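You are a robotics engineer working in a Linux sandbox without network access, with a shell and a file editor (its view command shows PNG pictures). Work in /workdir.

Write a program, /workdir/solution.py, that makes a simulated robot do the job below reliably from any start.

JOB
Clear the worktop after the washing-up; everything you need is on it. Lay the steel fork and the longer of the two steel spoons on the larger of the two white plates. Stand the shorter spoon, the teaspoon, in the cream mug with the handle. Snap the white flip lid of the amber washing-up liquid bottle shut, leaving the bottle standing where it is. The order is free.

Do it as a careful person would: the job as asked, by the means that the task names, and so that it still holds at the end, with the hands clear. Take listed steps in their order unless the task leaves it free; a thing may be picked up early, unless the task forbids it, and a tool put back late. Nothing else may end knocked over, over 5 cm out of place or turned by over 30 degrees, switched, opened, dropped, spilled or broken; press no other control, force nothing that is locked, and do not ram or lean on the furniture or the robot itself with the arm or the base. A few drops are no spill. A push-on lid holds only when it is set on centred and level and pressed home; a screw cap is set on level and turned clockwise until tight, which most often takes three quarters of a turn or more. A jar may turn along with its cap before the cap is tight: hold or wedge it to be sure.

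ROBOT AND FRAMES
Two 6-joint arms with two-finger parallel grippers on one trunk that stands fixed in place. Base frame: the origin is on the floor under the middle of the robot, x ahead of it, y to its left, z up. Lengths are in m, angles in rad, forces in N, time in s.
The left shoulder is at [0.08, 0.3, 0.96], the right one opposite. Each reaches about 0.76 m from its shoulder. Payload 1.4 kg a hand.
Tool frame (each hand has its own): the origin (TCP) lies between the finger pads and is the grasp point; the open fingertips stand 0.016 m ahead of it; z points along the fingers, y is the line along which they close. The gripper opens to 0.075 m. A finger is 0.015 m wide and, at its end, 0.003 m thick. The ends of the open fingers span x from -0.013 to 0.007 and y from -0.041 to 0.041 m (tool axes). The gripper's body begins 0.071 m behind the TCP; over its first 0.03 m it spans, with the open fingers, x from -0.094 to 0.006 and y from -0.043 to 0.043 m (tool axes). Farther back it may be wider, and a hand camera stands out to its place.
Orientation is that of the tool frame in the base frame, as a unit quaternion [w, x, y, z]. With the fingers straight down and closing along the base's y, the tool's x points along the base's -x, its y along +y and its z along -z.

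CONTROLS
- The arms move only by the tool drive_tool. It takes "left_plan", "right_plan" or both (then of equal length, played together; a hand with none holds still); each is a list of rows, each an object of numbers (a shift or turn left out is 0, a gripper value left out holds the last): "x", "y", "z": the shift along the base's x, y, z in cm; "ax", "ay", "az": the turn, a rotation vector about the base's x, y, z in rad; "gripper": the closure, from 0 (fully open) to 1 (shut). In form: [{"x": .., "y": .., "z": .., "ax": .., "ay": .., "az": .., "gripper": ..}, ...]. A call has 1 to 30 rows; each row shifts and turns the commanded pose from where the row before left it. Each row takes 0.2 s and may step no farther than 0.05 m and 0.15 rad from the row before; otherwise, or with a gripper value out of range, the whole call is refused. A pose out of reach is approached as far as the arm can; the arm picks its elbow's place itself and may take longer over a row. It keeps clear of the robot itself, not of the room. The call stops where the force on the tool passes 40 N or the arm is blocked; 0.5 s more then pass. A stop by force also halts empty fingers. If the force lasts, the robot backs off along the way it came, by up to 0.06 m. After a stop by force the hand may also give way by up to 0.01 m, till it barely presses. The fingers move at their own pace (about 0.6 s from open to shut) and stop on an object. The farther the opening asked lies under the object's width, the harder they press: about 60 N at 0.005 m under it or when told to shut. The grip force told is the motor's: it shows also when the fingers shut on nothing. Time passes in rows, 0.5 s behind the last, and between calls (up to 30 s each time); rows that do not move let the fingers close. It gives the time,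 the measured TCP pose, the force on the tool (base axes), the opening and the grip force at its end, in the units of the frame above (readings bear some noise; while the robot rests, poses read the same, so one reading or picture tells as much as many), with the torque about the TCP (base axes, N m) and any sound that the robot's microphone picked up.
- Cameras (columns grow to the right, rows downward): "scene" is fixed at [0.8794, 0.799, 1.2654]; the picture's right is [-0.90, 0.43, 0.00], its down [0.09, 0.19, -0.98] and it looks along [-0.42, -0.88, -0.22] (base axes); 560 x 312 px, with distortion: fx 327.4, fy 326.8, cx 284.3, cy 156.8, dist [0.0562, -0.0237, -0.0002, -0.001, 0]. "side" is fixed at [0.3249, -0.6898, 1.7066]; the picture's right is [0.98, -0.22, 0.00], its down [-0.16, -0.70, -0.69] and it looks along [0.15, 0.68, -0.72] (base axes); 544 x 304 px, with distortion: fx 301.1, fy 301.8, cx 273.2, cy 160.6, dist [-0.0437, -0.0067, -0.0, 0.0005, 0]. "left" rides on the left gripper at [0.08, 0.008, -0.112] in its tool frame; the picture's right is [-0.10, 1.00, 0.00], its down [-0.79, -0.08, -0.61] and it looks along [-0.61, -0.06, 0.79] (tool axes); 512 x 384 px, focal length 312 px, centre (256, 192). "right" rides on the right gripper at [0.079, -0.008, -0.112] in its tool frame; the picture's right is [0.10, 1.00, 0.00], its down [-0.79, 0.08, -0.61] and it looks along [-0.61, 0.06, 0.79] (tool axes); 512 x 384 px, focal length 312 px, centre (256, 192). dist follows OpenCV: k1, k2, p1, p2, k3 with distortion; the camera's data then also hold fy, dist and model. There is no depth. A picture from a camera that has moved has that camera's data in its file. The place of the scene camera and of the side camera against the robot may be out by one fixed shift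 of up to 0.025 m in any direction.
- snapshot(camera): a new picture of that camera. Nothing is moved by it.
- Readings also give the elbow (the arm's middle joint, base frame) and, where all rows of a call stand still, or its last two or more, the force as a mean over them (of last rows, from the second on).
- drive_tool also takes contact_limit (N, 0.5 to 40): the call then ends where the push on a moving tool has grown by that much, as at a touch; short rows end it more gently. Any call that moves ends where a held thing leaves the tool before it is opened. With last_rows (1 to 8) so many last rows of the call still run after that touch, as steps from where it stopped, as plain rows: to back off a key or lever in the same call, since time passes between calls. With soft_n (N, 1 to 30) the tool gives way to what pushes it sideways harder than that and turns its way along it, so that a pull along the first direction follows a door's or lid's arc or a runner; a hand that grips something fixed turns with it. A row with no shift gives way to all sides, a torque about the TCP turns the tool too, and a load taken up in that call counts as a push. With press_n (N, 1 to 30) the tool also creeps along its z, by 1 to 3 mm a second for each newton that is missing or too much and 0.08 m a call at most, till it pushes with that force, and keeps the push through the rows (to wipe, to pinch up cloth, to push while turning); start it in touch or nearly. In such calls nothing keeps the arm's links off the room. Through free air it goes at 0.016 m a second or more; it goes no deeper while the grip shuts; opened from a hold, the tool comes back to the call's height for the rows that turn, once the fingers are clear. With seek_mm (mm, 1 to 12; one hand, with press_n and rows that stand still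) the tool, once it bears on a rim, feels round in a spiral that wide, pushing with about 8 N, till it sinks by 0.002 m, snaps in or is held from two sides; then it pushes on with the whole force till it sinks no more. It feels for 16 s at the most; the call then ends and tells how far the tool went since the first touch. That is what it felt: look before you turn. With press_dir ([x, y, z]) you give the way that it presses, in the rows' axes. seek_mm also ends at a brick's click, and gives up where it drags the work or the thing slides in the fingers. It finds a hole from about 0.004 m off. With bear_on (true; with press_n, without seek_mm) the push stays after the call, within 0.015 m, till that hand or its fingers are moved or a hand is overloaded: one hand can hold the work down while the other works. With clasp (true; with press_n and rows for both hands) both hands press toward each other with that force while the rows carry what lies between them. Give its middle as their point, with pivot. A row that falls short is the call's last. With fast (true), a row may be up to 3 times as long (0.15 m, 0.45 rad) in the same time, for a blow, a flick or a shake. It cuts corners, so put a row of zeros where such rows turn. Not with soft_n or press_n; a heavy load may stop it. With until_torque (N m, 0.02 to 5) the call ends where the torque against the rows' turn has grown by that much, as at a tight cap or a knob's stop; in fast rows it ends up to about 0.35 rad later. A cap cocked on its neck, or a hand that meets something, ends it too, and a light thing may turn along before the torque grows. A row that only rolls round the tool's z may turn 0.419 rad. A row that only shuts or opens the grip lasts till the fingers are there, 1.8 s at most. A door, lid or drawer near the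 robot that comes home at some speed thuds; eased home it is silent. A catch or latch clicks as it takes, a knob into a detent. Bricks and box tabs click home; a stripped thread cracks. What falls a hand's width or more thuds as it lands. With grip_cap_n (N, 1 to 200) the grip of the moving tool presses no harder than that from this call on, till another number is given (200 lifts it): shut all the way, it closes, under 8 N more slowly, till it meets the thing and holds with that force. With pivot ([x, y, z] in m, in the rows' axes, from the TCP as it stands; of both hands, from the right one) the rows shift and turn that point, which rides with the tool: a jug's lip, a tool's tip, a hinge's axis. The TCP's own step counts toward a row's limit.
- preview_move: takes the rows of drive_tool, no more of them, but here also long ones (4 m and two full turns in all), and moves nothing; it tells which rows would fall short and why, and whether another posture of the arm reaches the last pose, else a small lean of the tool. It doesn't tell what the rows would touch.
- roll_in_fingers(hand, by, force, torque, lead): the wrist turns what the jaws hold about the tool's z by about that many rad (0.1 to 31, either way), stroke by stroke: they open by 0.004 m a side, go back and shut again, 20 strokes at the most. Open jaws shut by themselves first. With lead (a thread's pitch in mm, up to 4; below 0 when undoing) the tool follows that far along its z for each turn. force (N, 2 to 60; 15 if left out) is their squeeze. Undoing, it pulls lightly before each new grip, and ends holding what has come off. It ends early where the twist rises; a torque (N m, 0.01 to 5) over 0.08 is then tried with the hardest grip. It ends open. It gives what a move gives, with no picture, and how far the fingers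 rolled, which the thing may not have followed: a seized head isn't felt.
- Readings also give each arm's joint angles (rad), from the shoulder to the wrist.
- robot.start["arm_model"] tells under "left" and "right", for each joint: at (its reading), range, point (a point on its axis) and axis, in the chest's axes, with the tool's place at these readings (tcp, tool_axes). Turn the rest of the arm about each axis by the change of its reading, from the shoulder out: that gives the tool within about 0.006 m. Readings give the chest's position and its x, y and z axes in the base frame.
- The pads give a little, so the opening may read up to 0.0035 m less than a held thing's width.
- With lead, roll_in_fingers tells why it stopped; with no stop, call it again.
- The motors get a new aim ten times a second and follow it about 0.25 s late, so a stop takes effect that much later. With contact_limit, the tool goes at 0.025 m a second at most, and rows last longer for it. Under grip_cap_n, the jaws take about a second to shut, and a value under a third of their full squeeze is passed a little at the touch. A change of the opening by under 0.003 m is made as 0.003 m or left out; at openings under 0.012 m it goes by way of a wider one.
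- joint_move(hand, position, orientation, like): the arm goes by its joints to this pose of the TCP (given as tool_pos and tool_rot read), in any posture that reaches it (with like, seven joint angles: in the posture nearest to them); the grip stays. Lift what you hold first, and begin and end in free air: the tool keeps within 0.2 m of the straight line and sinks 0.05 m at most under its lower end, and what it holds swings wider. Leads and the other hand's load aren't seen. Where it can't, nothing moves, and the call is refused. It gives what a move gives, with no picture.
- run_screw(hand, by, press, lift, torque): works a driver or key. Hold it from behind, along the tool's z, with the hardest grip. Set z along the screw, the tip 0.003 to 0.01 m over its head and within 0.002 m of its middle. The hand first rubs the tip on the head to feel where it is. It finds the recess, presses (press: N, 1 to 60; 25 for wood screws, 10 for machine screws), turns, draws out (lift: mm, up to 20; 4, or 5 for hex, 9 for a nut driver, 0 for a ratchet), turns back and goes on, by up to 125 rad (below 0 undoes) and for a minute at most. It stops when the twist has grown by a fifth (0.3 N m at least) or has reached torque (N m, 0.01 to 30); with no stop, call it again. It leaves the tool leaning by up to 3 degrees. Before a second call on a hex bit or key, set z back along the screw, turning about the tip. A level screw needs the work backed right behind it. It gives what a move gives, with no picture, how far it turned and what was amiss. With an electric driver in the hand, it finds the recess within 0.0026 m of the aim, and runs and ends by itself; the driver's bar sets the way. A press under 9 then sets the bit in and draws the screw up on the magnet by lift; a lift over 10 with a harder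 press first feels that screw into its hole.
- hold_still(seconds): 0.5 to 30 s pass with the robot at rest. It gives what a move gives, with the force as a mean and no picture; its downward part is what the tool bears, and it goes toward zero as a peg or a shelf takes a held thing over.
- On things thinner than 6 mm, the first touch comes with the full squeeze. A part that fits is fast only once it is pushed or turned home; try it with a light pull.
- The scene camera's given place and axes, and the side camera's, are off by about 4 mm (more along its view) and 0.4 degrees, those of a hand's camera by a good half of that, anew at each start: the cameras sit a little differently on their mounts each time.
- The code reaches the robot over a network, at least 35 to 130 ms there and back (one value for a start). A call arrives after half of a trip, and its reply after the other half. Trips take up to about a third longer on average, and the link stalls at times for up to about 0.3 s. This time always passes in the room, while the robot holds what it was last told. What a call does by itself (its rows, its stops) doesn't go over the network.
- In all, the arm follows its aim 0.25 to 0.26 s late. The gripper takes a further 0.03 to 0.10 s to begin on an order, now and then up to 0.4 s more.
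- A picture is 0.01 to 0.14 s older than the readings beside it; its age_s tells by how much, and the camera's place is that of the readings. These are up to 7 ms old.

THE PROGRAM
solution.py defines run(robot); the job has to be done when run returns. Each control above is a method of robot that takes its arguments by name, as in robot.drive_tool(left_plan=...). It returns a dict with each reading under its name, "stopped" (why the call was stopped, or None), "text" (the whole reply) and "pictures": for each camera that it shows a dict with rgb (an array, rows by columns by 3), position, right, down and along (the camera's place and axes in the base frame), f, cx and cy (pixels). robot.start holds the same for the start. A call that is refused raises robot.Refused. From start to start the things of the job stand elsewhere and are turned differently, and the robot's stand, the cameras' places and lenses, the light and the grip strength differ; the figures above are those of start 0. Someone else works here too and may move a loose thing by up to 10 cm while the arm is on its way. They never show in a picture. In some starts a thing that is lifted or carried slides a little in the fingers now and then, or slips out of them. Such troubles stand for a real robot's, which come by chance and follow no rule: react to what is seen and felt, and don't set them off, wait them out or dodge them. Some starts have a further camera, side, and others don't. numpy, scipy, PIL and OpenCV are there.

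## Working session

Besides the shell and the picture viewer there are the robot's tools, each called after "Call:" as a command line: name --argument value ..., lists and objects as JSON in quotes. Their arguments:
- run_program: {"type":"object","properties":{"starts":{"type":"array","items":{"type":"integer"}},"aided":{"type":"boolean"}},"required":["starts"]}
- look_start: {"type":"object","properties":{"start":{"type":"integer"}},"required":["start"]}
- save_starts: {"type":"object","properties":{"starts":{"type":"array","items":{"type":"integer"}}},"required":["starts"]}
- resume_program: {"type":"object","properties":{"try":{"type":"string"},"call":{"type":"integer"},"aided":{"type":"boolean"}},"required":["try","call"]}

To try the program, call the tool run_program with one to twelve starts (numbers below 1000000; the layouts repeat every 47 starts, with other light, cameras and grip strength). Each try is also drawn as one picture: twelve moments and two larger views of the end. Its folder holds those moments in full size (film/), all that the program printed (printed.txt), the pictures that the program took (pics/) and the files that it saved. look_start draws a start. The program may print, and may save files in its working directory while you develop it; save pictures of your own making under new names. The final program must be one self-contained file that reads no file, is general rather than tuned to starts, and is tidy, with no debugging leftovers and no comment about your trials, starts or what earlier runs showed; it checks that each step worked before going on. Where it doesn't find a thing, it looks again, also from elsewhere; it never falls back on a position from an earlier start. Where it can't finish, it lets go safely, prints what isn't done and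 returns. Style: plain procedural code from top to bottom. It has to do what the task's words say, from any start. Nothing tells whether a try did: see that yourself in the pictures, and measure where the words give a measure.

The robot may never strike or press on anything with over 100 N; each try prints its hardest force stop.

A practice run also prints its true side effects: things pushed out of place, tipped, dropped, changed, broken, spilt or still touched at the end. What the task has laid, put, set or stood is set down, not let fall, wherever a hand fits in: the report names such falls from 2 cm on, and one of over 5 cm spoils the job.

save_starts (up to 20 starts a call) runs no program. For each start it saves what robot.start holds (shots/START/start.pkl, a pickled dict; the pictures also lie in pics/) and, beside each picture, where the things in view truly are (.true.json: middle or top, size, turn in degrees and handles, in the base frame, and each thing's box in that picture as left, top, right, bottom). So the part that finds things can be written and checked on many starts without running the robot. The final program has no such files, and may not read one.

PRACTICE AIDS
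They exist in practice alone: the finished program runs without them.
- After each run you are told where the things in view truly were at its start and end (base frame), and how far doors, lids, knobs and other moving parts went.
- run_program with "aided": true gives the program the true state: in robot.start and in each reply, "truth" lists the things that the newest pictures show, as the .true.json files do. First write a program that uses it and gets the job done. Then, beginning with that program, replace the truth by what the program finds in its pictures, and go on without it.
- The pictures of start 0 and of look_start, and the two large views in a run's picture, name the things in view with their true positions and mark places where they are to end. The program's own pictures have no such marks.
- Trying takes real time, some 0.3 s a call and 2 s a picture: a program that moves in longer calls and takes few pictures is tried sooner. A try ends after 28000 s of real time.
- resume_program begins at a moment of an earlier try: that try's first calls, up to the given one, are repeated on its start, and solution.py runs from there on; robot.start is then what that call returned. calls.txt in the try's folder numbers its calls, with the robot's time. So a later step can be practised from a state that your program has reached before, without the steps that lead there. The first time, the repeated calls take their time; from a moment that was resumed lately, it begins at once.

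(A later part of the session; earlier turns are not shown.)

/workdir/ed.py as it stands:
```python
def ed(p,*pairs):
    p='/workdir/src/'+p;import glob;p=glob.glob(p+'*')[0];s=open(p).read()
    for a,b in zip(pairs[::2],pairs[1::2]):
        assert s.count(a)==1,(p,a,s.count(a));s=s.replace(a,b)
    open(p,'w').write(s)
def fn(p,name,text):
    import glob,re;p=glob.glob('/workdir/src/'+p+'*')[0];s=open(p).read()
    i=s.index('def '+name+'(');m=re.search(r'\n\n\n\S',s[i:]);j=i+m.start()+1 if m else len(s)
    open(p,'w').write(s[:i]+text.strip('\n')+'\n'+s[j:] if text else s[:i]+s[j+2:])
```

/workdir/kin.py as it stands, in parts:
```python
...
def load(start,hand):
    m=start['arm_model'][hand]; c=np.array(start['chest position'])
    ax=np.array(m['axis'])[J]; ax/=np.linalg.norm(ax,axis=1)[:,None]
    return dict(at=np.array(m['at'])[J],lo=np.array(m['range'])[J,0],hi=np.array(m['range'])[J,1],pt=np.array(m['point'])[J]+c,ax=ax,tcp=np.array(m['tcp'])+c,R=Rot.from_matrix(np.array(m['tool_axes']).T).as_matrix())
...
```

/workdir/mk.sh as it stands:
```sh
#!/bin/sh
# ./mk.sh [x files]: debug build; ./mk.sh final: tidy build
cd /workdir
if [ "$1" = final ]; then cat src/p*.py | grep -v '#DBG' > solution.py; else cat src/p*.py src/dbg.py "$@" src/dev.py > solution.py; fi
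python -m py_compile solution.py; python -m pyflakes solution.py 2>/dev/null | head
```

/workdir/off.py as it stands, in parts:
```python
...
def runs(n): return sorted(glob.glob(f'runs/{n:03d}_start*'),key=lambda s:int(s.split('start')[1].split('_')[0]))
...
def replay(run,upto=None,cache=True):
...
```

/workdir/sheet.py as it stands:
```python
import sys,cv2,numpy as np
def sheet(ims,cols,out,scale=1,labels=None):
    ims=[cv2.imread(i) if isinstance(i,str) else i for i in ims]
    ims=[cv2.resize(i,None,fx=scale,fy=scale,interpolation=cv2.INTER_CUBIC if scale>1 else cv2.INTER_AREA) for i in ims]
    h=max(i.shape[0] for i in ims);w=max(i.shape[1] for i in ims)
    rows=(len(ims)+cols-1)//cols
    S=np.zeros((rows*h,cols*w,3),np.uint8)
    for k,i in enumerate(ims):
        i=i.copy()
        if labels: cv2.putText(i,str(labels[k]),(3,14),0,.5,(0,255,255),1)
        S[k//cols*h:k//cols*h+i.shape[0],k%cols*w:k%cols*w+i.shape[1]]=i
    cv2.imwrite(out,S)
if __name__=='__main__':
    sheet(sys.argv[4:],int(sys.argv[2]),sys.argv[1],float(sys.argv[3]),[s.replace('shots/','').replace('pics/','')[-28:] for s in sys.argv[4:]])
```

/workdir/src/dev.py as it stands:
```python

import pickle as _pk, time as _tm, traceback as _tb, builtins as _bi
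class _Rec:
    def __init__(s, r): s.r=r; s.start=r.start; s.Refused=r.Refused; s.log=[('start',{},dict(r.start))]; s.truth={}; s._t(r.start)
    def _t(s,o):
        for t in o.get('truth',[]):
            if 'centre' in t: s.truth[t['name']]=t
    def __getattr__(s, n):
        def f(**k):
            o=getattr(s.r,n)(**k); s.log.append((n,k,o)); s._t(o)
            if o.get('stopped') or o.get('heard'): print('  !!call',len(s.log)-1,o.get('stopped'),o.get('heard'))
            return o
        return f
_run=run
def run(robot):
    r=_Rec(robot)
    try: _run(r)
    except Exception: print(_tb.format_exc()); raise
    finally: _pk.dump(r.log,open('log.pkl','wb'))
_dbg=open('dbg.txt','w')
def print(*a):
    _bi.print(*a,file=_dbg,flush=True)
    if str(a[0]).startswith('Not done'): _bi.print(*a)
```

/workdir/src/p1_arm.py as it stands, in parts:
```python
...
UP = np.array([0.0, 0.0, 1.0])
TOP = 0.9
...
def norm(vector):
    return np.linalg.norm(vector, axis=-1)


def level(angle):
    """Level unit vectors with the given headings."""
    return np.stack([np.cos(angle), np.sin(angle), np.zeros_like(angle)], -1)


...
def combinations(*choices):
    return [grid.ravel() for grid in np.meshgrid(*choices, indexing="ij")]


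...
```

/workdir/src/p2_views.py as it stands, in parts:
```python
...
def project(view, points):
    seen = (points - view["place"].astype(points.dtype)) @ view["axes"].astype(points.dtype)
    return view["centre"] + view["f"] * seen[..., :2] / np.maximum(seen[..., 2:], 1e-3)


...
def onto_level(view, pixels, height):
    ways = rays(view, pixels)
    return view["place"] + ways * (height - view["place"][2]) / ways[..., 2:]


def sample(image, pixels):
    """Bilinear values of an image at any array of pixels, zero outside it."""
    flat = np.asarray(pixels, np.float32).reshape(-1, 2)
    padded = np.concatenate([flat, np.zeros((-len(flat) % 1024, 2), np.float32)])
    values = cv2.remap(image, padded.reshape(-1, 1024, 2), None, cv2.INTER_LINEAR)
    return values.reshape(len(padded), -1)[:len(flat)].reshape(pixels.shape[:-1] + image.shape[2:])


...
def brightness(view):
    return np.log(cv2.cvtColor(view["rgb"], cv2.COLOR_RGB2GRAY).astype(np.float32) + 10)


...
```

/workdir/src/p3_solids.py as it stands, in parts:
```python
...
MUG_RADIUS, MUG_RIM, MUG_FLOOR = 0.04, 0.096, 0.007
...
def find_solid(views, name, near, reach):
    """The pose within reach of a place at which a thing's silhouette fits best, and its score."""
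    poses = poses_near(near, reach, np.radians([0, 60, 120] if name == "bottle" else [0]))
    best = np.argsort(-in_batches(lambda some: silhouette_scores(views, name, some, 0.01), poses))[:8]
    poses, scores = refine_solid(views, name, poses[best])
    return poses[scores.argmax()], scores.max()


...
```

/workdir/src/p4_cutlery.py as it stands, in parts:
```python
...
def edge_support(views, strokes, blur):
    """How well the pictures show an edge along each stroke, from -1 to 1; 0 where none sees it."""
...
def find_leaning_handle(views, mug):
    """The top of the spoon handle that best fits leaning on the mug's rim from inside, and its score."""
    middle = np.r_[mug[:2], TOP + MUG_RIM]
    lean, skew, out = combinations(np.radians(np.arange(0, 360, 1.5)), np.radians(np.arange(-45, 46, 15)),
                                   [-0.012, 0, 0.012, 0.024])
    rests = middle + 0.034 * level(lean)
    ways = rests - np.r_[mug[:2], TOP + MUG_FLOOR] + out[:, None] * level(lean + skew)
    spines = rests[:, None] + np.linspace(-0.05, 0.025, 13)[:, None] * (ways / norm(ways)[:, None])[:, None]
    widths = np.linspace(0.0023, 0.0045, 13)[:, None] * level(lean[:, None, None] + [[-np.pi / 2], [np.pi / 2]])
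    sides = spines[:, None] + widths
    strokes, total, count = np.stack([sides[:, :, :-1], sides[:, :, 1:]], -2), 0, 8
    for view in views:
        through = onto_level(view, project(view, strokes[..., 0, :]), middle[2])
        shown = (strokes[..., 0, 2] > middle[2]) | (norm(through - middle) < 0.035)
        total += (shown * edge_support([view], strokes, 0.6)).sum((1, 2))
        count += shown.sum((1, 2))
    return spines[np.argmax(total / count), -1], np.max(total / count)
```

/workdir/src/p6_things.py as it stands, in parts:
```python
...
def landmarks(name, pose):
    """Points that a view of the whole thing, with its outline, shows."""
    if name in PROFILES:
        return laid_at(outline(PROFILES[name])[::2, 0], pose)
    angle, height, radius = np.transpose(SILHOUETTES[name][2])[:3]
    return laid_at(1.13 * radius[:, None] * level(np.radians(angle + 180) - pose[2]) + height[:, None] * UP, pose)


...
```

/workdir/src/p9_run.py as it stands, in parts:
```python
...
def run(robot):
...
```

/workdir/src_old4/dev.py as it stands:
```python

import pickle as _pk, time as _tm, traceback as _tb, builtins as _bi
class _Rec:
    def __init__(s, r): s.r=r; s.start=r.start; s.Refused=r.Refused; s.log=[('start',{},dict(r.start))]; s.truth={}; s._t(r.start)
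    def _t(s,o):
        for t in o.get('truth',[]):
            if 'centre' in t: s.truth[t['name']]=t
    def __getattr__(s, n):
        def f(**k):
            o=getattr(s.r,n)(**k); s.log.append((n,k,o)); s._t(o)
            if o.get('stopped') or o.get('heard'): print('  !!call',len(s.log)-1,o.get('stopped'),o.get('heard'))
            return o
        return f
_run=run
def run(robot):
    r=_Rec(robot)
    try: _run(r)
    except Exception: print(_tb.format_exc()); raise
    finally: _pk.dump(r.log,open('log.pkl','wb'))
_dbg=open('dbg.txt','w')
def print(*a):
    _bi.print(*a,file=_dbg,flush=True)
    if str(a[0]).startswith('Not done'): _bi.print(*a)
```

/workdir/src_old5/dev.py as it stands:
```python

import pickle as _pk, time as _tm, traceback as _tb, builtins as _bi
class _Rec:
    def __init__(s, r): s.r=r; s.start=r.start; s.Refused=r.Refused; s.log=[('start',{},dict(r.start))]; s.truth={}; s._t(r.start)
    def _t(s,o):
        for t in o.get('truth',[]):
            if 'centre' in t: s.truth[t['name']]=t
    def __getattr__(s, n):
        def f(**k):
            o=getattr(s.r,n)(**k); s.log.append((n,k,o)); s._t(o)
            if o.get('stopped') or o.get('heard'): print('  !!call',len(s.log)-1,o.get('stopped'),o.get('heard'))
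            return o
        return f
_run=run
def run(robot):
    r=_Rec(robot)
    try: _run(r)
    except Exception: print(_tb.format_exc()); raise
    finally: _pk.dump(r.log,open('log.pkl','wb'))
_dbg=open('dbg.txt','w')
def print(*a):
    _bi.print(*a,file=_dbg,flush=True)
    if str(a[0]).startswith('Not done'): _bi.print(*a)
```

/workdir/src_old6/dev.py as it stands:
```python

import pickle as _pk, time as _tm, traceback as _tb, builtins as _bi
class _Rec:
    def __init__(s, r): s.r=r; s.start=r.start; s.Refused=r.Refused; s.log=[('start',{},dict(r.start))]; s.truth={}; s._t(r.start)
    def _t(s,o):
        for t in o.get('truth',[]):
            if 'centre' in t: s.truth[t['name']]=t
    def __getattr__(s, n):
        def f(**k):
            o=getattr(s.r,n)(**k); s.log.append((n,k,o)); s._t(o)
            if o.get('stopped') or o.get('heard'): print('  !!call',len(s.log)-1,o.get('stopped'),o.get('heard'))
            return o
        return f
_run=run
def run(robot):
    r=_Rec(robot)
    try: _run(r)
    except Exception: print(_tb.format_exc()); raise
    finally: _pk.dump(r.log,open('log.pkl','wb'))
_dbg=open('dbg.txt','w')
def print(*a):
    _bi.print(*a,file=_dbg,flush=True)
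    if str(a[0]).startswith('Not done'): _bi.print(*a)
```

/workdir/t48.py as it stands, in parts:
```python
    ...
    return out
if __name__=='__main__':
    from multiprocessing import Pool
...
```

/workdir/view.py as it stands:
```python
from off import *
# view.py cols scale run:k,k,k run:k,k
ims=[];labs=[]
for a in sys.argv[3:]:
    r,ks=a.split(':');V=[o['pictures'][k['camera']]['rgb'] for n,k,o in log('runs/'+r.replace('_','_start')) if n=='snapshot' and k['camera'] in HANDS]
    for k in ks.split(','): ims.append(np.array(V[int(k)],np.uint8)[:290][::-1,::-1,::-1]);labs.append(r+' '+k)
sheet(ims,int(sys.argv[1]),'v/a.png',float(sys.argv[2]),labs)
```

```bash
cd /workdir && python anom.py 31 | cut -c1-150
```

```text
## 031_start117
  lid [318. 5.] 0.44 27
== fork left H t40 b0 s-15 plate
  lifted c100 tipz 32 err [ -1 -1 -13] [-0.7 1.1 0. ] F [ 5. 2. -1.] w 0.0065 59.0
  == teaspoon right B t40 b0 s8 None
  confirm teaspoon v43 [0 0 0] seen 1.0 score 0.37
  lifted c170 tipz 32 err [ -1 0 -13] [-0.8 1.1 0.3] F [ 0. -0. -3.] w 0.0054 58.0
  == teaspoon left B t-10 b-4 s-25 mug
## 031_start53
## 031_start58
== spoon left B t20 b-4 s-11 plate
  confirm spoon v28 [ 3 2 11] seen 0.81 score 0.0
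  == spoon left B t10 b-9 s-11 plate
## 031_start72
## 031_start73
## 031_start75
== fork left B t20 b-9 s-14 plate
  confirm fork v22 [1 0 0] seen 0.75 score 0.0
  MISSED c82 tipz 19 err [-3 -7 19] [0.2 0.2 0. ] F [-5. -1. -1.] w 0.0254 0.0
  == fork left B t20 b-15 s4 plate
  == teaspoon right H t-20 b9 s11 None
  == teaspoon right B t-10 b0 s-25 mug
## 031_start76
== spoon left H t20 b-4 s-10 plate
  !!call 120 stopped in row 8 (left hand): the held thing left the tool; the commanded pose is now the measured one None
  MISSED c120 tipz 38 err [-1 0 38] [-0. 0.8 -0.4] F [-0. -0. 0.] w 0.0 45.6
  == spoon left H t20 b-4 s-10 plate
  confirm mug v40 [ 9 -3 0] seen 1.0 score 0.83
== teaspoon right B t-20 b0 s-34 mug
  confirm mug v44 [ 1 -1 0] seen 0.57 score 0.32
## 031_start79
  note bottle [0.7 0.002 1.594 0. 0. 0. ] 0.26 v0+12
  cap shift [ 0.001 0.002 -0.004] 0.46 away -0.93
  == teaspoon right H t10 b0 s-14 None
  == teaspoon right B t-10 b0 s-25 mug
  !!call 175 stopped in row 19 (right hand): the held thing left the tool; the commanded pose is now the measured one None
  over c175 tipz 194 err [-60 41 -15] [40.8 0.9 6.1] F [4. 0. 2.] w 0.0 37.5
  in mug 0.24 [ 0.573 -0.321 1.017] 47
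```

```bash
cd /workdir && export OMP_NUM_THREADS=1 OPENBLAS_NUM_THREADS=1 && grep "^in mug" runs/0[1-3]*/dbg.txt | awk '{split($1,a,"/"); print $3, a[2], $NF}' | sed 's/_start/_/' | sort -n | awk '{printf "%s(%s:%s) ",$1,$2,$3}' | cut -c1-700; echo; python view.py 3 0.8 031_79:44,45,46 020_51:58,59,60 && echo ok
```

```text
0.15(013_70:59) 0.2(013_70:57) 0.2(013_70:58) 0.24(031_79:47) 0.28(020_51:61) 0.31(016_24:58) 0.32(011_4:54) 0.32(014_16:43) 0.32(019_24:63) 0.33(013_3:43) 0.35(015_22:43) 0.36(017_6:48) 0.36(019_71:55) 0.37(016_11:50) 0.39(017_35:52) 0.41(011_2:58) 0.41(015_2:176) 0.42(019_112:43) 0.42(031_73:43) 0.43(018_49:43) 0.43(019_114:78) 0.43(020_50:43) 0.44(012_6:207) 0.44(013_5:59) 0.44(016_25:48) 0.44(016_6:152) 0.44(017_34:53) 0.45(013_0:52) 0.45(018_83:54) 0.46(017_36:43) 0.46(019_69:52) 0.46(020_24:44) 0.47(013_1:48) 0.47(031_117:55) 0.48(016_26:52) 0.48(018_36:47) 0.49(017_31:56) 0.49(020_59:47) 0.49(031_53:43) 0.49(031_72:43) 0.5(014_12:39) 0.5(018_65:44) 0.5(019_55:47) 0.51(015_19:47) 0.52(

ok
```

View /workdir/v/a.png

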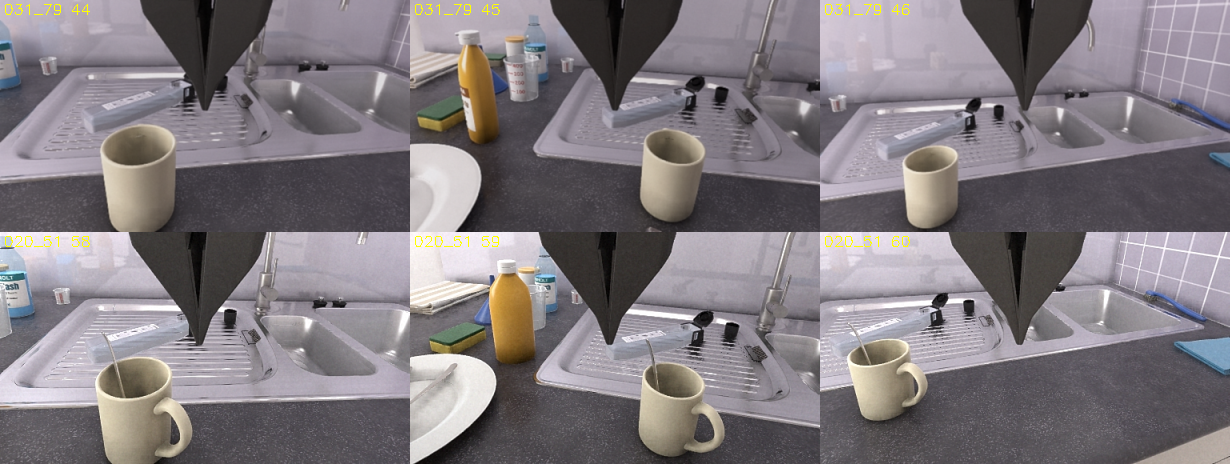

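```bash
cd /workdir && export OMP_NUM_THREADS=1 OPENBLAS_NUM_THREADS=1 && df -h . | tail -1 && cat > t49.py <<'E'
# data set of views of the full and the empty mug
from off import *
import re
def one(run):
    T=open(run+'/dbg.txt').read();m=re.findall(r'^in mug ([\d.]+) \[.*?\] (\d+)',T,re.M);g=re.search(r'^note mug \[(.*?)\]',T,re.M)
    if len(m)!=1 or int(m[0][1])>80: return []
    n=int(m[0][1]);f=run+'/job70.pkl'
    V=(replay(run,70) if os.path.exists(f) and n<=70 else replay(run,n,False))['views'];p=np.array(g[1].split(),float)
    slim=lambda vs:[{k:v[k] for k in('rgb','free','place','axes','f','centre','tone')} for v in vs]
    out=[(run[5:],'031_start79' not in run,p,slim(V[n-3:n]))]
    c=re.search(r'confirm mug v(\d+).*seen 1.0.*\n== teasp',T)
    if c:
        S=sorted([v for v in V[:12] if sample(v['free'],project(v,landmarks('mug',p)+.02*UP)).mean()>235],key=lambda v:norm(v['place'][:2]-p[:2]))
        if len(S)>1: out.append((run[5:],False,p,slim([V[int(c[1])]]+S[:2])))
        out.append((run[5:]+'x3',False,p,slim([V[int(c[1])]]*3)))
    return out
if __name__=='__main__':
    from multiprocessing import Pool
    R=sum(Pool(2).map(one,sum((runs(a) for a in (16,17,18,19,20,22,31)),[]),1),[]);pickle.dump(R,open('mugs.pkl','wb'));print(sum(r[1] for r in R),len(R))
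E
timeout 570 python t49.py
```

```text
/dev/vda        252G   11G   71G  14% /
47 87
```

```bash
cd /workdir && export OMP_NUM_THREADS=1 OPENBLAS_NUM_THREADS=1 && cat > t50.py <<'E'
from off import *
R=pickle.load(open('mugs.pkl','rb'))
if len(R[0])==4:
    for v in (v for r in R for v in r[3]): v['derived']={}
    R=[r+(find_solid(r[3],'mug',r[2],.12)[0],) for r in R]
    for v in (v for r in R for v in r[3]): v['derived']={}
    pickle.dump(R,open('mugs.pkl','wb'))
def streak(view,mug,rad=.031):
    ring=project(view,np.r_[mug[:2],TOP+MUG_RIM]+rad*level(np.linspace(0,2*np.pi,24)))
    mouth=cv2.fillConvexPoly(np.zeros_like(view['free']),np.int32(np.round(ring)),255)&view['free']
    g=np.abs(ndimage.gaussian_filter(brightness(view),1.0,order=(0,2)))[mouth>0]
    return np.percentile(g,96)/(np.percentile(g,50)+.002),np.percentile(g,96)
def leaning(views,mug,rad,out_r):
    middle = np.r_[mug[:2], TOP + MUG_RIM]
    lean, skew, out = combinations(np.radians(np.arange(0, 360, 1.5)), np.radians(np.arange(-45, 46, 15)),[-0.012, 0, 0.012, 0.024])
    rests = middle + 0.034 * level(lean)
    ways = rests - np.r_[mug[:2], TOP + MUG_FLOOR] + out[:, None] * level(lean + skew)
    spines = rests[:, None] + np.linspace(-0.05, 0.025, 13)[:, None] * (ways / norm(ways)[:, None])[:, None]
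    widths = np.linspace(0.0023, 0.0045, 13)[:, None] * level(lean[:, None, None] + [[-np.pi / 2], [np.pi / 2]])
    sides = spines[:, None] + widths
    strokes, total, count = np.stack([sides[:, :, :-1], sides[:, :, 1:]], -2), 0, 8
    for view in views:
        through = norm(onto_level(view, project(view, strokes.mean(-2)), middle[2])-middle)
        shown = (strokes[..., 0, 2] > middle[2])&(through>out_r) | (through < rad)
        total += (shown * edge_support([view], strokes, 0.6)).sum((1, 2))
        count += shown.sum((1, 2))
    return np.max(total / count)
F={'old':lambda r:find_leaning_handle(r[3],r[4])[1],'ring':lambda r:leaning(r[3],r[4],.031,.045),
 'ratio':lambda r:np.median([streak(v,r[4])[0] for v in r[3]]),'abs':lambda r:100*np.median([streak(v,r[4])[1] for v in r[3]]),'ratio28':lambda r:np.median([streak(v,r[4],.028)[0] for v in r[3]])}
if __name__=='__main__':
  for k,f in F.items():
    P=sorted((round(float(f(r)),2),r[0].replace('start','')) for r in R if r[1]);N=sorted((round(float(f(r)),2),r[0].replace('start','')) for r in R if not r[1])[::-1]
    print(k,'pos',P[:5],'med',P[len(P)//2][0],'\n   neg',N[:5],'med',N[len(N)//2][0])
E
python t50.py
```

```text
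old pos [(0.28, '020_51'), (0.31, '016_24'), (0.32, '019_24'), (0.36, '017_6'), (0.36, '019_71')] med 0.49 
   neg [(0.54, '031_117x3'), (0.42, '031_79x3'), (0.42, '019_68x3'), (0.37, '020_59x3'), (0.36, '019_112x3')] med 0.15
ring pos [(0.29, '017_6'), (0.32, '019_24'), (0.33, '016_24'), (0.33, '020_51'), (0.37, '019_71')] med 0.5 
   neg [(0.33, '019_55x3'), (0.19, '020_56x3'), (0.16, '031_58x3'), (0.16, '020_48x3'), (0.15, '031_79x3')] med 0.07
ratio pos [(2.13, '017_6'), (5.32, '031_72'), (5.48, '031_73'), (6.38, '016_26'), (6.61, '016_25')] med 11.79 
   neg [(3.97, '031_79'), (3.24, '019_71'), (3.03, '020_24'), (2.92, '019_24'), (2.68, '019_69')] med 2.25
abs pos [(1.1, '017_6'), (4.28, '016_26'), (4.42, '031_73'), (4.59, '031_72'), (5.37, '016_25')] med 9.48 
   neg [(2.37, '031_79'), (1.85, '031_53'), (1.83, '020_51x3'), (1.82, '019_69'), (1.75, '020_51')] med 1.19
ratio28 pos [(2.02, '017_6'), (4.61, '031_72'), (5.39, '017_34'), (5.49, '031_73'), (6.46, '016_26')] med 11.56 
   neg [(3.08, '019_71'), (2.89, '019_24'), (2.74, '020_24'), (2.61, '031_79'), (2.58, '020_51')] med 2.23
```

```bash
cd /workdir && export OMP_NUM_THREADS=1 OPENBLAS_NUM_THREADS=1 && cat > e63.py <<'E'
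from ed import *
ed('p4','''        through = onto_level(view, project(view, strokes[..., 0, :]), middle[2])
        shown = (strokes[..., 0, 2] > middle[2]) | (norm(through - middle) < 0.035)
''','''        through = norm(onto_level(view, project(view, strokes.mean(-2)), middle[2]) - middle)
        shown = (through < 0.031) | (through > 0.045) & (strokes[..., 0, 2] > middle[2])
''','''from inside, and its score."""''','''from inside, and its score.
    Only what shows within the mug's mouth or beyond its rim counts, since the rim has edges of its own."""''')
E
python e63.py && ./mk.sh && python t50.py | head -2; grep -c . runs/031_start*/printed.txt; grep -h "  down" runs/031*/dbg.txt | awk '{print $4}' | tr '\n' ' '
```

```text
old pos [(0.29, '017_6'), (0.32, '019_24'), (0.33, '016_24'), (0.33, '020_51'), (0.37, '019_71')] med 0.5 
   neg [(0.33, '019_55x3'), (0.19, '020_56x3'), (0.16, '031_58x3'), (0.16, '020_48x3'), (0.15, '031_79x3')] med 0.07
runs/031_start117/printed.txt:0
runs/031_start53/printed.txt:0
runs/031_start58/printed.txt:0
runs/031_start72/printed.txt:0
runs/031_start73/printed.txt:0
runs/031_start75/printed.txt:0
runs/031_start76/printed.txt:0
runs/031_start79/printed.txt:0
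4 1 5 2 2 5 3 5 4 0 4 4 3 6 6 1 7 4 6 3 1 3 3 5 6 4 3 6 
```

Call:
run_program --starts '[79,47,78,81,82,96,97,98]'

```text
start 79: the program ran to its end; ended at 431 s after 219 calls; force stops 0; side effects: none; picture: runs/032_start79/film.png
truly, at the start (base frame, m): fork middle [0.599, 0.27, 0.911], turned 82.0 degrees; dinner plate middle [0.506, 0.017, 0.912], turned -3.0 degrees; spoon middle [0.472, 0.269, 0.909], turned -101.0 degrees; teaspoon middle [0.501, -0.214, 0.907], turned 40.0 degrees; mug top [0.599, -0.363, 0.907], turned 2.0 degrees; flip lid of the washing-up liquid middle [0.723, -0.029, 1.113], turned to 70.0 degrees (shut 0.0, open 150.0); spray bottle middle [0.55, 0.453, 1.035], turned -90.0 degrees; mug middle [0.617, -0.362, 0.947], turned 2.0 degrees; middle cupboard drawer middle [0.725, -0.32, 0.777], slid to 0.0 (shut 0.0, open 0.665); top drawer unit drawer middle [0.725, 0.24, 0.777], slid to 0.0 (shut 0.0, open 0.665)
truly, at the end (base frame, m): fork middle [0.52, 0.004, 0.923], turned 31.0 degrees; dinner plate middle [0.506, 0.017, 0.912], turned -3.0 degrees; spoon middle [0.502, 0.047, 0.921], turned -149.0 degrees; teaspoon middle [0.614, -0.382, 0.972], turned 130.0 degrees; mug top [0.599, -0.363, 0.907], turned 3.0 degrees; flip lid of the washing-up liquid middle [0.715, -0.017, 1.101], turned to -0.0 degrees (shut 0.0, open 150.0); spray bottle middle [0.55, 0.453, 1.035], turned -90.0 degrees; mug middle [0.617, -0.362, 0.947], turned 3.0 degrees
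truly, parts that move: flip lid of the washing-up liquid turns from 0 (shut) to 150 (open) degrees: 70 at the start, -0 to 70 on the way, -0 at the end; middle cupboard drawer slides from 0 (shut) to 665 (open) mm: 0 at the start, 0 to 0 on the way, 0 at the end; top drawer unit drawer slides from 0 (shut) to 665 (open) mm: 0 at the start, 0 to 0 on the way, 0 at the end; spray bottle trigger turns from 0 (shut) to 20 (open) degrees: -0 at the start, -0 to -0 on the way, -0 at the end; second drawer unit drawer slides from 0 (shut) to 665 (open) mm: 0 at the start, 0 to 0 on the way, 0 at the end; tank lid turns from 0 (shut) to 160 (open) degrees: 141.2 at the start, 141.2 to 141.2 on the way, 141.2 at the end

start 47: the program ran to its end; ended at 406 s after 211 calls; force stops 0; side effects: none; picture: runs/032_start47/film.png
truly, at the start (base frame, m): fork middle [0.525, 0.301, 0.911], turned -90.0 degrees; dinner plate middle [0.5, 0.067, 0.912], turned -90.0 degrees; spoon middle [0.49, 0.33, 0.909], turned -90.0 degrees; teaspoon middle [0.449, -0.167, 0.907], turned -21.0 degrees; mug top [0.502, -0.396, 0.907], turned -96.0 degrees; flip lid of the washing-up liquid middle [0.694, 0.012, 1.113], turned to 70.0 degrees (shut 0.0, open 150.0); mug middle [0.5, -0.414, 0.947], turned -96.0 degrees; spray bottle middle [0.5, 0.503, 1.035], turned -90.0 degrees; top drawer unit drawer middle [0.675, 0.29, 0.777], slid to 0.0 (shut 0.0, open 0.665); middle cupboard drawer middle [0.675, -0.27, 0.777], slid to 0.0 (shut 0.0, open 0.665); spray bottle trigger middle [0.5, 0.539, 1.125], turned to -0.0 degrees (shut 0.0, open 20.0); side plate middle [0.71, 0.455, 0.91], turned -90.0 degrees; sponge middle [0.71, 0.14, 0.916]; second drawer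 unit drawer middle [0.675, 0.29, 0.633], slid to 0.0 (shut 0.0, open 0.665)
truly, at the end (base frame, m): fork middle [0.499, 0.089, 0.923], turned 178.0 degrees; dinner plate middle [0.5, 0.067, 0.912], turned -90.0 degrees; spoon middle [0.507, 0.056, 0.921], turned 170.0 degrees; teaspoon middle [0.509, -0.418, 0.971], turned 111.0 degrees; mug top [0.502, -0.396, 0.907], turned -96.0 degrees; flip lid of the washing-up liquid middle [0.703, 0.001, 1.101], turned to -0.0 degrees (shut 0.0, open 150.0); spray bottle middle [0.5, 0.503, 1.035], turned -90.0 degrees; mug middle [0.5, -0.414, 0.947], turned -96.0 degrees; spray bottle trigger middle [0.5, 0.539, 1.125], turned to -0.0 degrees (shut 0.0, open 20.0)
truly, parts that move: flip lid of the washing-up liquid turns from 0 (shut) to 150 (open) degrees: 70 at the start, -0 to 70 on the way, -0 at the end; top drawer unit drawer slides from 0 (shut) to 665 (open) mm: 0 at the start, 0 to 0 on the way, 0 at the end; middle cupboard drawer slides from 0 (shut) to 665 (open) mm: 0 at the start, 0 to 0 on the way, 0 at the end; spray bottle trigger turns from 0 (shut) to 20 (open) degrees: -0 at the start, -0 to -0 on the way, -0 at the end; second drawer unit drawer slides from 0 (shut) to 665 (open) mm: 0 at the start, 0 to 0 on the way, 0 at the end; tank lid turns from 0 (shut) to 160 (open) degrees: 141.2 at the start, 141.2 to 141.2 on the way, 141.2 at the end

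start 78: the program ran to its end; ended at 358 s after 188 calls; force stops 0; side effects: none; picture: runs/032_start78/film.png
truly, at the start (base frame, m): fork middle [0.541, 0.216, 0.911], turned 180.0 degrees; dinner plate middle [0.45, 0.017, 0.912], turned -90.0 degrees; spoon middle [0.334, 0.328, 0.909], turned -96.0 degrees; teaspoon middle [0.437, -0.185, 0.907], turned -158.0 degrees; mug top [0.448, -0.415, 0.907], turned 113.0 degrees; flip lid of the washing-up liquid middle [0.674, -0.043, 1.113], turned to 70.0 degrees (shut 0.0, open 150.0); spray bottle middle [0.45, 0.453, 1.035], turned -90.0 degrees; mug middle [0.441, -0.398, 0.947], turned 113.0 degrees; spray bottle trigger middle [0.45, 0.489, 1.125], turned to -0.0 degrees (shut 0.0, open 20.0); side plate middle [0.66, 0.405, 0.91], turned -90.0 degrees; top drawer unit drawer middle [0.625, 0.24, 0.777], slid to 0.0 (shut 0.0, open 0.665); sponge middle [0.66, 0.09, 0.916]
truly, at the end (base frame, m): fork middle [0.447, -0.007, 0.923], turned 166.0 degrees; dinner plate middle [0.45, 0.017, 0.912], turned -90.0 degrees; spoon middle [0.467, 0.039, 0.921], turned 168.0 degrees; teaspoon middle [0.457, -0.43, 0.969], turned 129.0 degrees; mug top [0.448, -0.415, 0.907], turned 113.0 degrees; flip lid of the washing-up liquid middle [0.679, -0.058, 1.101], turned to -0.0 degrees (shut 0.0, open 150.0); spray bottle middle [0.45, 0.453, 1.035], turned -90.0 degrees; spray bottle trigger middle [0.45, 0.489, 1.125], turned to -0.0 degrees (shut 0.0, open 20.0); mug middle [0.441, -0.398, 0.947], turned 113.0 degrees
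truly, parts that move: flip lid of the washing-up liquid turns from 0 (shut) to 150 (open) degrees: 70 at the start, -0 to 70 on the way, -0 at the end; spray bottle trigger turns from 0 (shut) to 20 (open) degrees: -0 at the start, -0 to -0 on the way, -0 at the end; top drawer unit drawer slides from 0 (shut) to 665 (open) mm: 0 at the start, 0 to 0 on the way, 0 at the end; middle cupboard drawer slides from 0 (shut) to 665 (open) mm: 0 at the start, 0 to 0 on the way, 0 at the end; tank lid turns from 0 (shut) to 160 (open) degrees: 141.2 at the start, 141.2 to 141.2 on the way, 141.2 at the end

start 81: the program ran to its end; ended at 384 s after 203 calls; force stops 0; side effects: none; picture: runs/032_start81/film.png
truly, at the start (base frame, m): fork middle [0.525, 0.401, 0.911], turned -90.0 degrees; dinner plate middle [0.5, 0.167, 0.912], turned -90.0 degrees; spoon middle [0.436, 0.427, 0.909], turned -82.0 degrees; teaspoon middle [0.489, -0.059, 0.907], turned 55.0 degrees; mug top [0.513, -0.301, 0.907], turned 15.0 degrees; flip lid of the washing-up liquid middle [0.734, 0.094, 1.113], turned to 70.0 degrees (shut 0.0, open 150.0); mug middle [0.53, -0.296, 0.947], turned 15.0 degrees; spray bottle middle [0.5, 0.603, 1.035], turned -90.0 degrees; spray bottle trigger middle [0.5, 0.639, 1.125], turned to -0.0 degrees (shut 0.0, open 20.0); middle cupboard drawer middle [0.675, -0.17, 0.777], slid to 0.0 (shut 0.0, open 0.665); side plate middle [0.71, 0.555, 0.91], turned -90.0 degrees; top drawer unit drawer middle [0.675, 0.39, 0.777], slid to 0.0 (shut 0.0, open 0.665)
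truly, at the end (base frame, m): fork middle [0.518, 0.158, 0.922], turned -136.0 degrees; dinner plate middle [0.5, 0.167, 0.912], turned -90.0 degrees; spoon middle [0.49, 0.195, 0.921], turned -133.0 degrees; teaspoon middle [0.524, -0.321, 0.971], turned 116.0 degrees; mug top [0.513, -0.301, 0.907], turned 15.0 degrees; flip lid of the washing-up liquid middle [0.749, 0.098, 1.101], turned to -0.0 degrees (shut 0.0, open 150.0); spray bottle middle [0.5, 0.603, 1.035], turned -90.0 degrees; mug middle [0.53, -0.296, 0.947], turned 15.0 degrees; spray bottle trigger middle [0.5, 0.639, 1.125], turned to -0.0 degrees (shut 0.0, open 20.0)
truly, parts that move: flip lid of the washing-up liquid turns from 0 (shut) to 150 (open) degrees: 70 at the start, -0 to 70 on the way, -0 at the end; spray bottle trigger turns from 0 (shut) to 20 (open) degrees: -0 at the start, -0 to -0 on the way, -0 at the end; middle cupboard drawer slides from 0 (shut) to 665 (open) mm: 0 at the start, 0 to 0 on the way, 0 at the end; top drawer unit drawer slides from 0 (shut) to 665 (open) mm: 0 at the start, 0 to 0 on the way, 0 at the end; tank lid turns from 0 (shut) to 160 (open) degrees: 141.2 at the start, 141.2 to 141.2 on the way, 141.2 at the end; second drawer unit drawer slides from 0 (shut) to 665 (open) mm: 0 at the start, 0 to 0 on the way, 0 at the end

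start 82: the program ran to its end; ended at 346 s after 186 calls; force stops 0; side effects: none; picture: runs/032_start82/film.png
truly, at the start (base frame, m): fork middle [0.347, 0.477, 0.911], turned 93.0 degrees; dinner plate middle [0.45, 0.217, 0.912], turned -90.0 degrees; spoon middle [0.44, 0.48, 0.909], turned -90.0 degrees; teaspoon middle [0.362, -0.049, 0.907], turned -67.0 degrees; mug top [0.48, -0.069, 0.907], turned 22.0 degrees; flip lid of the washing-up liquid middle [0.701, 0.103, 1.113], turned to 70.0 degrees (shut 0.0, open 150.0); sponge middle [0.66, 0.29, 0.916]; spray bottle middle [0.45, 0.653, 1.035], turned -90.0 degrees; mug middle [0.497, -0.062, 0.947], turned 22.0 degrees; washing-up liquid middle [0.69, 0.112, 0.997], turned -129.0 degrees; washing-up liquid cap middle [0.69, 0.112, 1.091], turned -129.0 degrees; top drawer unit drawer middle [0.625, 0.44, 0.777], slid to 0.0 (shut 0.0, open 0.665)
truly, at the end (base frame, m): fork middle [0.441, 0.235, 0.923], turned 30.0 degrees; dinner plate middle [0.45, 0.217, 0.912], turned -90.0 degrees; spoon middle [0.471, 0.205, 0.921], turned -149.0 degrees; teaspoon middle [0.483, -0.049, 0.97], turned -100.0 degrees; mug top [0.48, -0.069, 0.907], turned 22.0 degrees; flip lid of the washing-up liquid middle [0.69, 0.112, 1.101], turned to -0.0 degrees (shut 0.0, open 150.0); spray bottle middle [0.45, 0.653, 1.035], turned -90.0 degrees; mug middle [0.497, -0.062, 0.947], turned 22.0 degrees
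truly, parts that move: flip lid of the washing-up liquid turns from 0 (shut) to 150 (open) degrees: 70 at the start, -0 to 70.2 on the way, -0 at the end; top drawer unit drawer slides from 0 (shut) to 665 (open) mm: 0 at the start, 0 to 0 on the way, 0 at the end; spray bottle trigger turns from 0 (shut) to 20 (open) degrees: -0 at the start, -0 to -0 on the way, -0 at the end; tank lid turns from 0 (shut) to 160 (open) degrees: 141.2 at the start, 141.2 to 141.2 on the way, 141.2 at the end

start 96: the program ran to its end; ended at 416 s after 214 calls; force stops 0; side effects: none; picture: runs/032_start96/film.png
truly, at the start (base frame, m): fork middle [0.441, 0.251, 0.911], turned -86.0 degrees; dinner plate middle [0.439, 0.001, 0.912], turned -180.0 degrees; spoon middle [0.337, 0.297, 0.909], turned -91.0 degrees; teaspoon middle [0.401, -0.2, 0.907], turned 178.0 degrees; mug top [0.488, -0.472, 0.907], turned -101.0 degrees; flip lid of the washing-up liquid middle [0.679, -0.024, 1.113], turned to 70.0 degrees (shut 0.0, open 150.0); spray bottle middle [0.45, 0.453, 1.035], turned -90.0 degrees; spray bottle trigger middle [0.45, 0.489, 1.125], turned to -0.0 degrees (shut 0.0, open 20.0); mug middle [0.485, -0.49, 0.947], turned -101.0 degrees; side plate middle [0.66, 0.405, 0.91], turned -90.0 degrees; top drawer unit drawer middle [0.625, 0.24, 0.777], slid to 0.0 (shut 0.0, open 0.665); sponge middle [0.66, 0.09, 0.916]
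truly, at the end (base frame, m): fork middle [0.436, -0.025, 0.923], turned 165.0 degrees; dinner plate middle [0.439, 0.001, 0.912], turned -180.0 degrees; spoon middle [0.448, 0.016, 0.923], turned -14.0 degrees; teaspoon middle [0.496, -0.488, 0.969], turned 130.0 degrees; mug top [0.488, -0.472, 0.907], turned -101.0 degrees; flip lid of the washing-up liquid middle [0.664, -0.023, 1.101], turned to -0.0 degrees (shut 0.0, open 150.0); spray bottle middle [0.45, 0.453, 1.035], turned -90.0 degrees; spray bottle trigger middle [0.45, 0.489, 1.125], turned to -0.0 degrees (shut 0.0, open 20.0); mug middle [0.485, -0.49, 0.947], turned -101.0 degrees
truly, parts that move: flip lid of the washing-up liquid turns from 0 (shut) to 150 (open) degrees: 70 at the start, -0 to 70 on the way, -0 at the end; spray bottle trigger turns from 0 (shut) to 20 (open) degrees: -0 at the start, -0 to -0 on the way, -0 at the end; top drawer unit drawer slides from 0 (shut) to 665 (open) mm: 0 at the start, 0 to 0 on the way, 0 at the end; middle cupboard drawer slides from 0 (shut) to 665 (open) mm: 0 at the start, 0 to 0 on the way, 0 at the end; tank lid turns from 0 (shut) to 160 (open) degrees: 141.2 at the start, 141.2 to 141.2 on the way, 141.2 at the end

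start 97: the program ran to its end; ended at 350 s after 186 calls; force stops 1, the hardest at 40 N; side effects: none; picture: runs/032_start97/film.png
truly, at the start (base frame, m): fork middle [0.562, 0.116, 0.911], turned -86.0 degrees; dinner plate middle [0.5, -0.133, 0.912], turned -90.0 degrees; spoon middle [0.42, 0.124, 0.909], turned 94.0 degrees; teaspoon middle [0.452, -0.324, 0.907], turned 163.0 degrees; mug top [0.483, -0.443, 0.907], turned -56.0 degrees; flip lid of the washing-up liquid middle [0.714, -0.183, 1.113], turned to 70.0 degrees (shut 0.0, open 150.0); spray bottle middle [0.5, 0.303, 1.035], turned -90.0 degrees; mug middle [0.493, -0.458, 0.947], turned -56.0 degrees; side plate middle [0.71, 0.255, 0.91], turned -90.0 degrees; middle cupboard drawer middle [0.675, -0.47, 0.777], slid to 0.0 (shut 0.0, open 0.665); washing-up liquid middle [0.716, -0.197, 0.997], turned 9.0 degrees; top drawer unit drawer middle [0.675, 0.09, 0.777], slid to 0.0 (shut 0.0, open 0.665)
truly, at the end (base frame, m): fork middle [0.473, -0.104, 0.923], turned -118.0 degrees; dinner plate middle [0.5, -0.132, 0.912], turned -90.0 degrees; spoon middle [0.522, -0.144, 0.925], turned 59.0 degrees; teaspoon middle [0.496, -0.462, 0.971], turned 130.0 degrees; mug top [0.483, -0.443, 0.907], turned -56.0 degrees; flip lid of the washing-up liquid middle [0.716, -0.198, 1.101], turned to -0.0 degrees (shut 0.0, open 150.0); mug middle [0.493, -0.458, 0.947], turned -56.0 degrees; spray bottle middle [0.5, 0.303, 1.035], turned -90.0 degrees
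truly, parts that move: flip lid of the washing-up liquid turns from 0 (shut) to 150 (open) degrees: 70 at the start, -0 to 70 on the way, -0 at the end; middle cupboard drawer slides from 0 (shut) to 665 (open) mm: 0 at the start, 0 to 0 on the way, 0 at the end; top drawer unit drawer slides from 0 (shut) to 665 (open) mm: 0 at the start, 0 to 0 on the way, 0 at the end; spray bottle trigger turns from 0 (shut) to 20 (open) degrees: -0 at the start, -0 to -0 on the way, -0 at the end; second drawer unit drawer slides from 0 (shut) to 665 (open) mm: 0 at the start, 0 to 0 on the way, 0 at the end

start 98: the program ran to its end; ended at 533 s after 268 calls; force stops 0; side effects: none; picture: runs/032_start98/film.png
truly, at the start (base frame, m): fork middle [0.575, 0.301, 0.911], turned -90.0 degrees; dinner plate middle [0.55, 0.067, 0.912], turned -90.0 degrees; spoon middle [0.54, 0.33, 0.909], turned -90.0 degrees; teaspoon middle [0.585, -0.14, 0.907], turned 138.0 degrees; flip lid of the washing-up liquid middle [0.724, -0.018, 1.113], turned to 70.0 degrees (shut 0.0, open 150.0); mug middle [0.589, -0.336, 0.947], turned -130.0 degrees; spray bottle middle [0.55, 0.503, 1.035], turned -90.0 degrees; top drawer unit drawer middle [0.725, 0.29, 0.777], slid to 0.0 (shut 0.0, open 0.665); middle cupboard drawer middle [0.725, -0.27, 0.777], slid to 0.0 (shut 0.0, open 0.665)
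truly, at the end (base frame, m): fork middle [0.547, 0.085, 0.922], turned -152.0 degrees; dinner plate middle [0.55, 0.067, 0.912], turned -90.0 degrees; spoon middle [0.562, 0.059, 0.921], turned -157.0 degrees; teaspoon middle [0.6, -0.337, 0.968], turned 139.0 degrees; mug top [0.6, -0.321, 0.907], turned -130.0 degrees; flip lid of the washing-up liquid middle [0.738, -0.013, 1.101], turned to -0.0 degrees (shut 0.0, open 150.0); spray bottle middle [0.55, 0.503, 1.035], turned -90.0 degrees; mug middle [0.589, -0.335, 0.947], turned -130.0 degrees
truly, parts that move: flip lid of the washing-up liquid turns from 0 (shut) to 150 (open) degrees: 70 at the start, -0 to 70 on the way, -0 at the end; top drawer unit drawer slides from 0 (shut) to 665 (open) mm: 0 at the start, 0 to 0 on the way, 0 at the end; middle cupboard drawer slides from 0 (shut) to 665 (open) mm: 0 at the start, 0 to 0 on the way, 0 at the end; spray bottle trigger turns from 0 (shut) to 20 (open) degrees: -0 at the start, -0 to -0 on the way, -0 at the end; second drawer unit drawer slides from 0 (shut) to 665 (open) mm: 0 at the start, 0 to 0 on the way, 0 at the end; tank lid turns from 0 (shut) to 160 (open) degrees: 141.2 at the start, 141.2 to 141.2 on the way, 141.2 at the end
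```

```bash
cd /workdir && python anom.py 32 | cut -c1-150
```

```text
## 032_start47
== fork left B t20 b-9 s-14 plate
  !!call 85 stopped in row 8 (left hand): the held thing left the tool; the commanded pose is now the measured one None
  over c85 tipz 65 err [ 23 131 20] [-0.7 0.1 29.6] F [-1. 1. 0.] w 0.0 43.6
  == fork left B t30 b-9 s-13 plate
## 032_start78
## 032_start79
  note bottle [ 0.716 -0.009 1.547 0. 0. 0. ] 0.26 v0+12
  == teaspoon right H t10 b0 s-14 None
  == teaspoon right B t-10 b0 s-25 mug
## 032_start81
== fork left B t10 b-9 s-15 plate
  confirm fork v22 [1 0 1] seen 0.75 score 0.02
  MISSED c80 tipz 17 err [-2 -2 16] [-0.1 0.2 -0. ] F [-7. -3. -3.] w 0.0256 0.0
  == fork left B t30 b-9 s-13 plate
== spoon left B t20 b0 s-11 plate
  confirm spoon v34 [ 0 -1 -10] seen 0.82 score 0.35
## 032_start82
## 032_start96
== fork left B t-0 b-4 s-16 plate
  confirm fork v22 [0 1 0] seen 0.75 score 0.07
  MISSED c88 tipz 20 err [-1 0 19] [-0.1 -0.1 0.2] F [0. 0. 2.] w 0.0264 0.0
  == fork left B t20 b-4 s4 plate
## 032_start97
== fork left B t-10 b-15 s1 plate
  !!call 106 stopped in row 2 (left hand): the force on the tool passed its limit at 40 N (the readings are from after the stop); the commande
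== spoon right H t30 b-4 s-10 plate
  confirm spoon v28 [1 0 0] seen 0.93 score 0.36
## 032_start98
== fork left B t20 b-9 s-14 plate
  confirm fork v21 [ 3 -2 21] seen 0.71 score 0.37
== spoon left B t30 b-9 s6 plate
  !!call 118 stopped in row 10 (left hand): the held thing left the tool; the commanded pose is now the measured one None
  over c118 tipz 61 err [ 14 137 16] [-1.2 2.4 35.8] F [ 3. -2. 2.] w 0.0 36.7
  note spoon [ 0.572 0.208 0.993 0.012 -0.18 0.32 ] 0.42 v30+3
  == spoon left B t40 b-4 s5 plate
  confirm spoon v34 [ 1 1 -21] seen 1.0 score 0.21
  == spoon left B t40 b-9 s-10 plate
  confirm spoon v39 [0 0 0] seen 0.93 score 0.28
  == teaspoon right B t30 b9 s-12 None
  !!call 186 stopped in row 8 (right hand): the held thing left the tool; the commanded pose is now the measured one None
  MISSED c186 tipz 47 err [-2 0 46] [ 0.1 -0.6 0.2] F [2. 1. 1.] w 0.0 38.1
  == teaspoon right B t30 b9 s8 None
  == teaspoon right B t0 b4 s-23 mug
```

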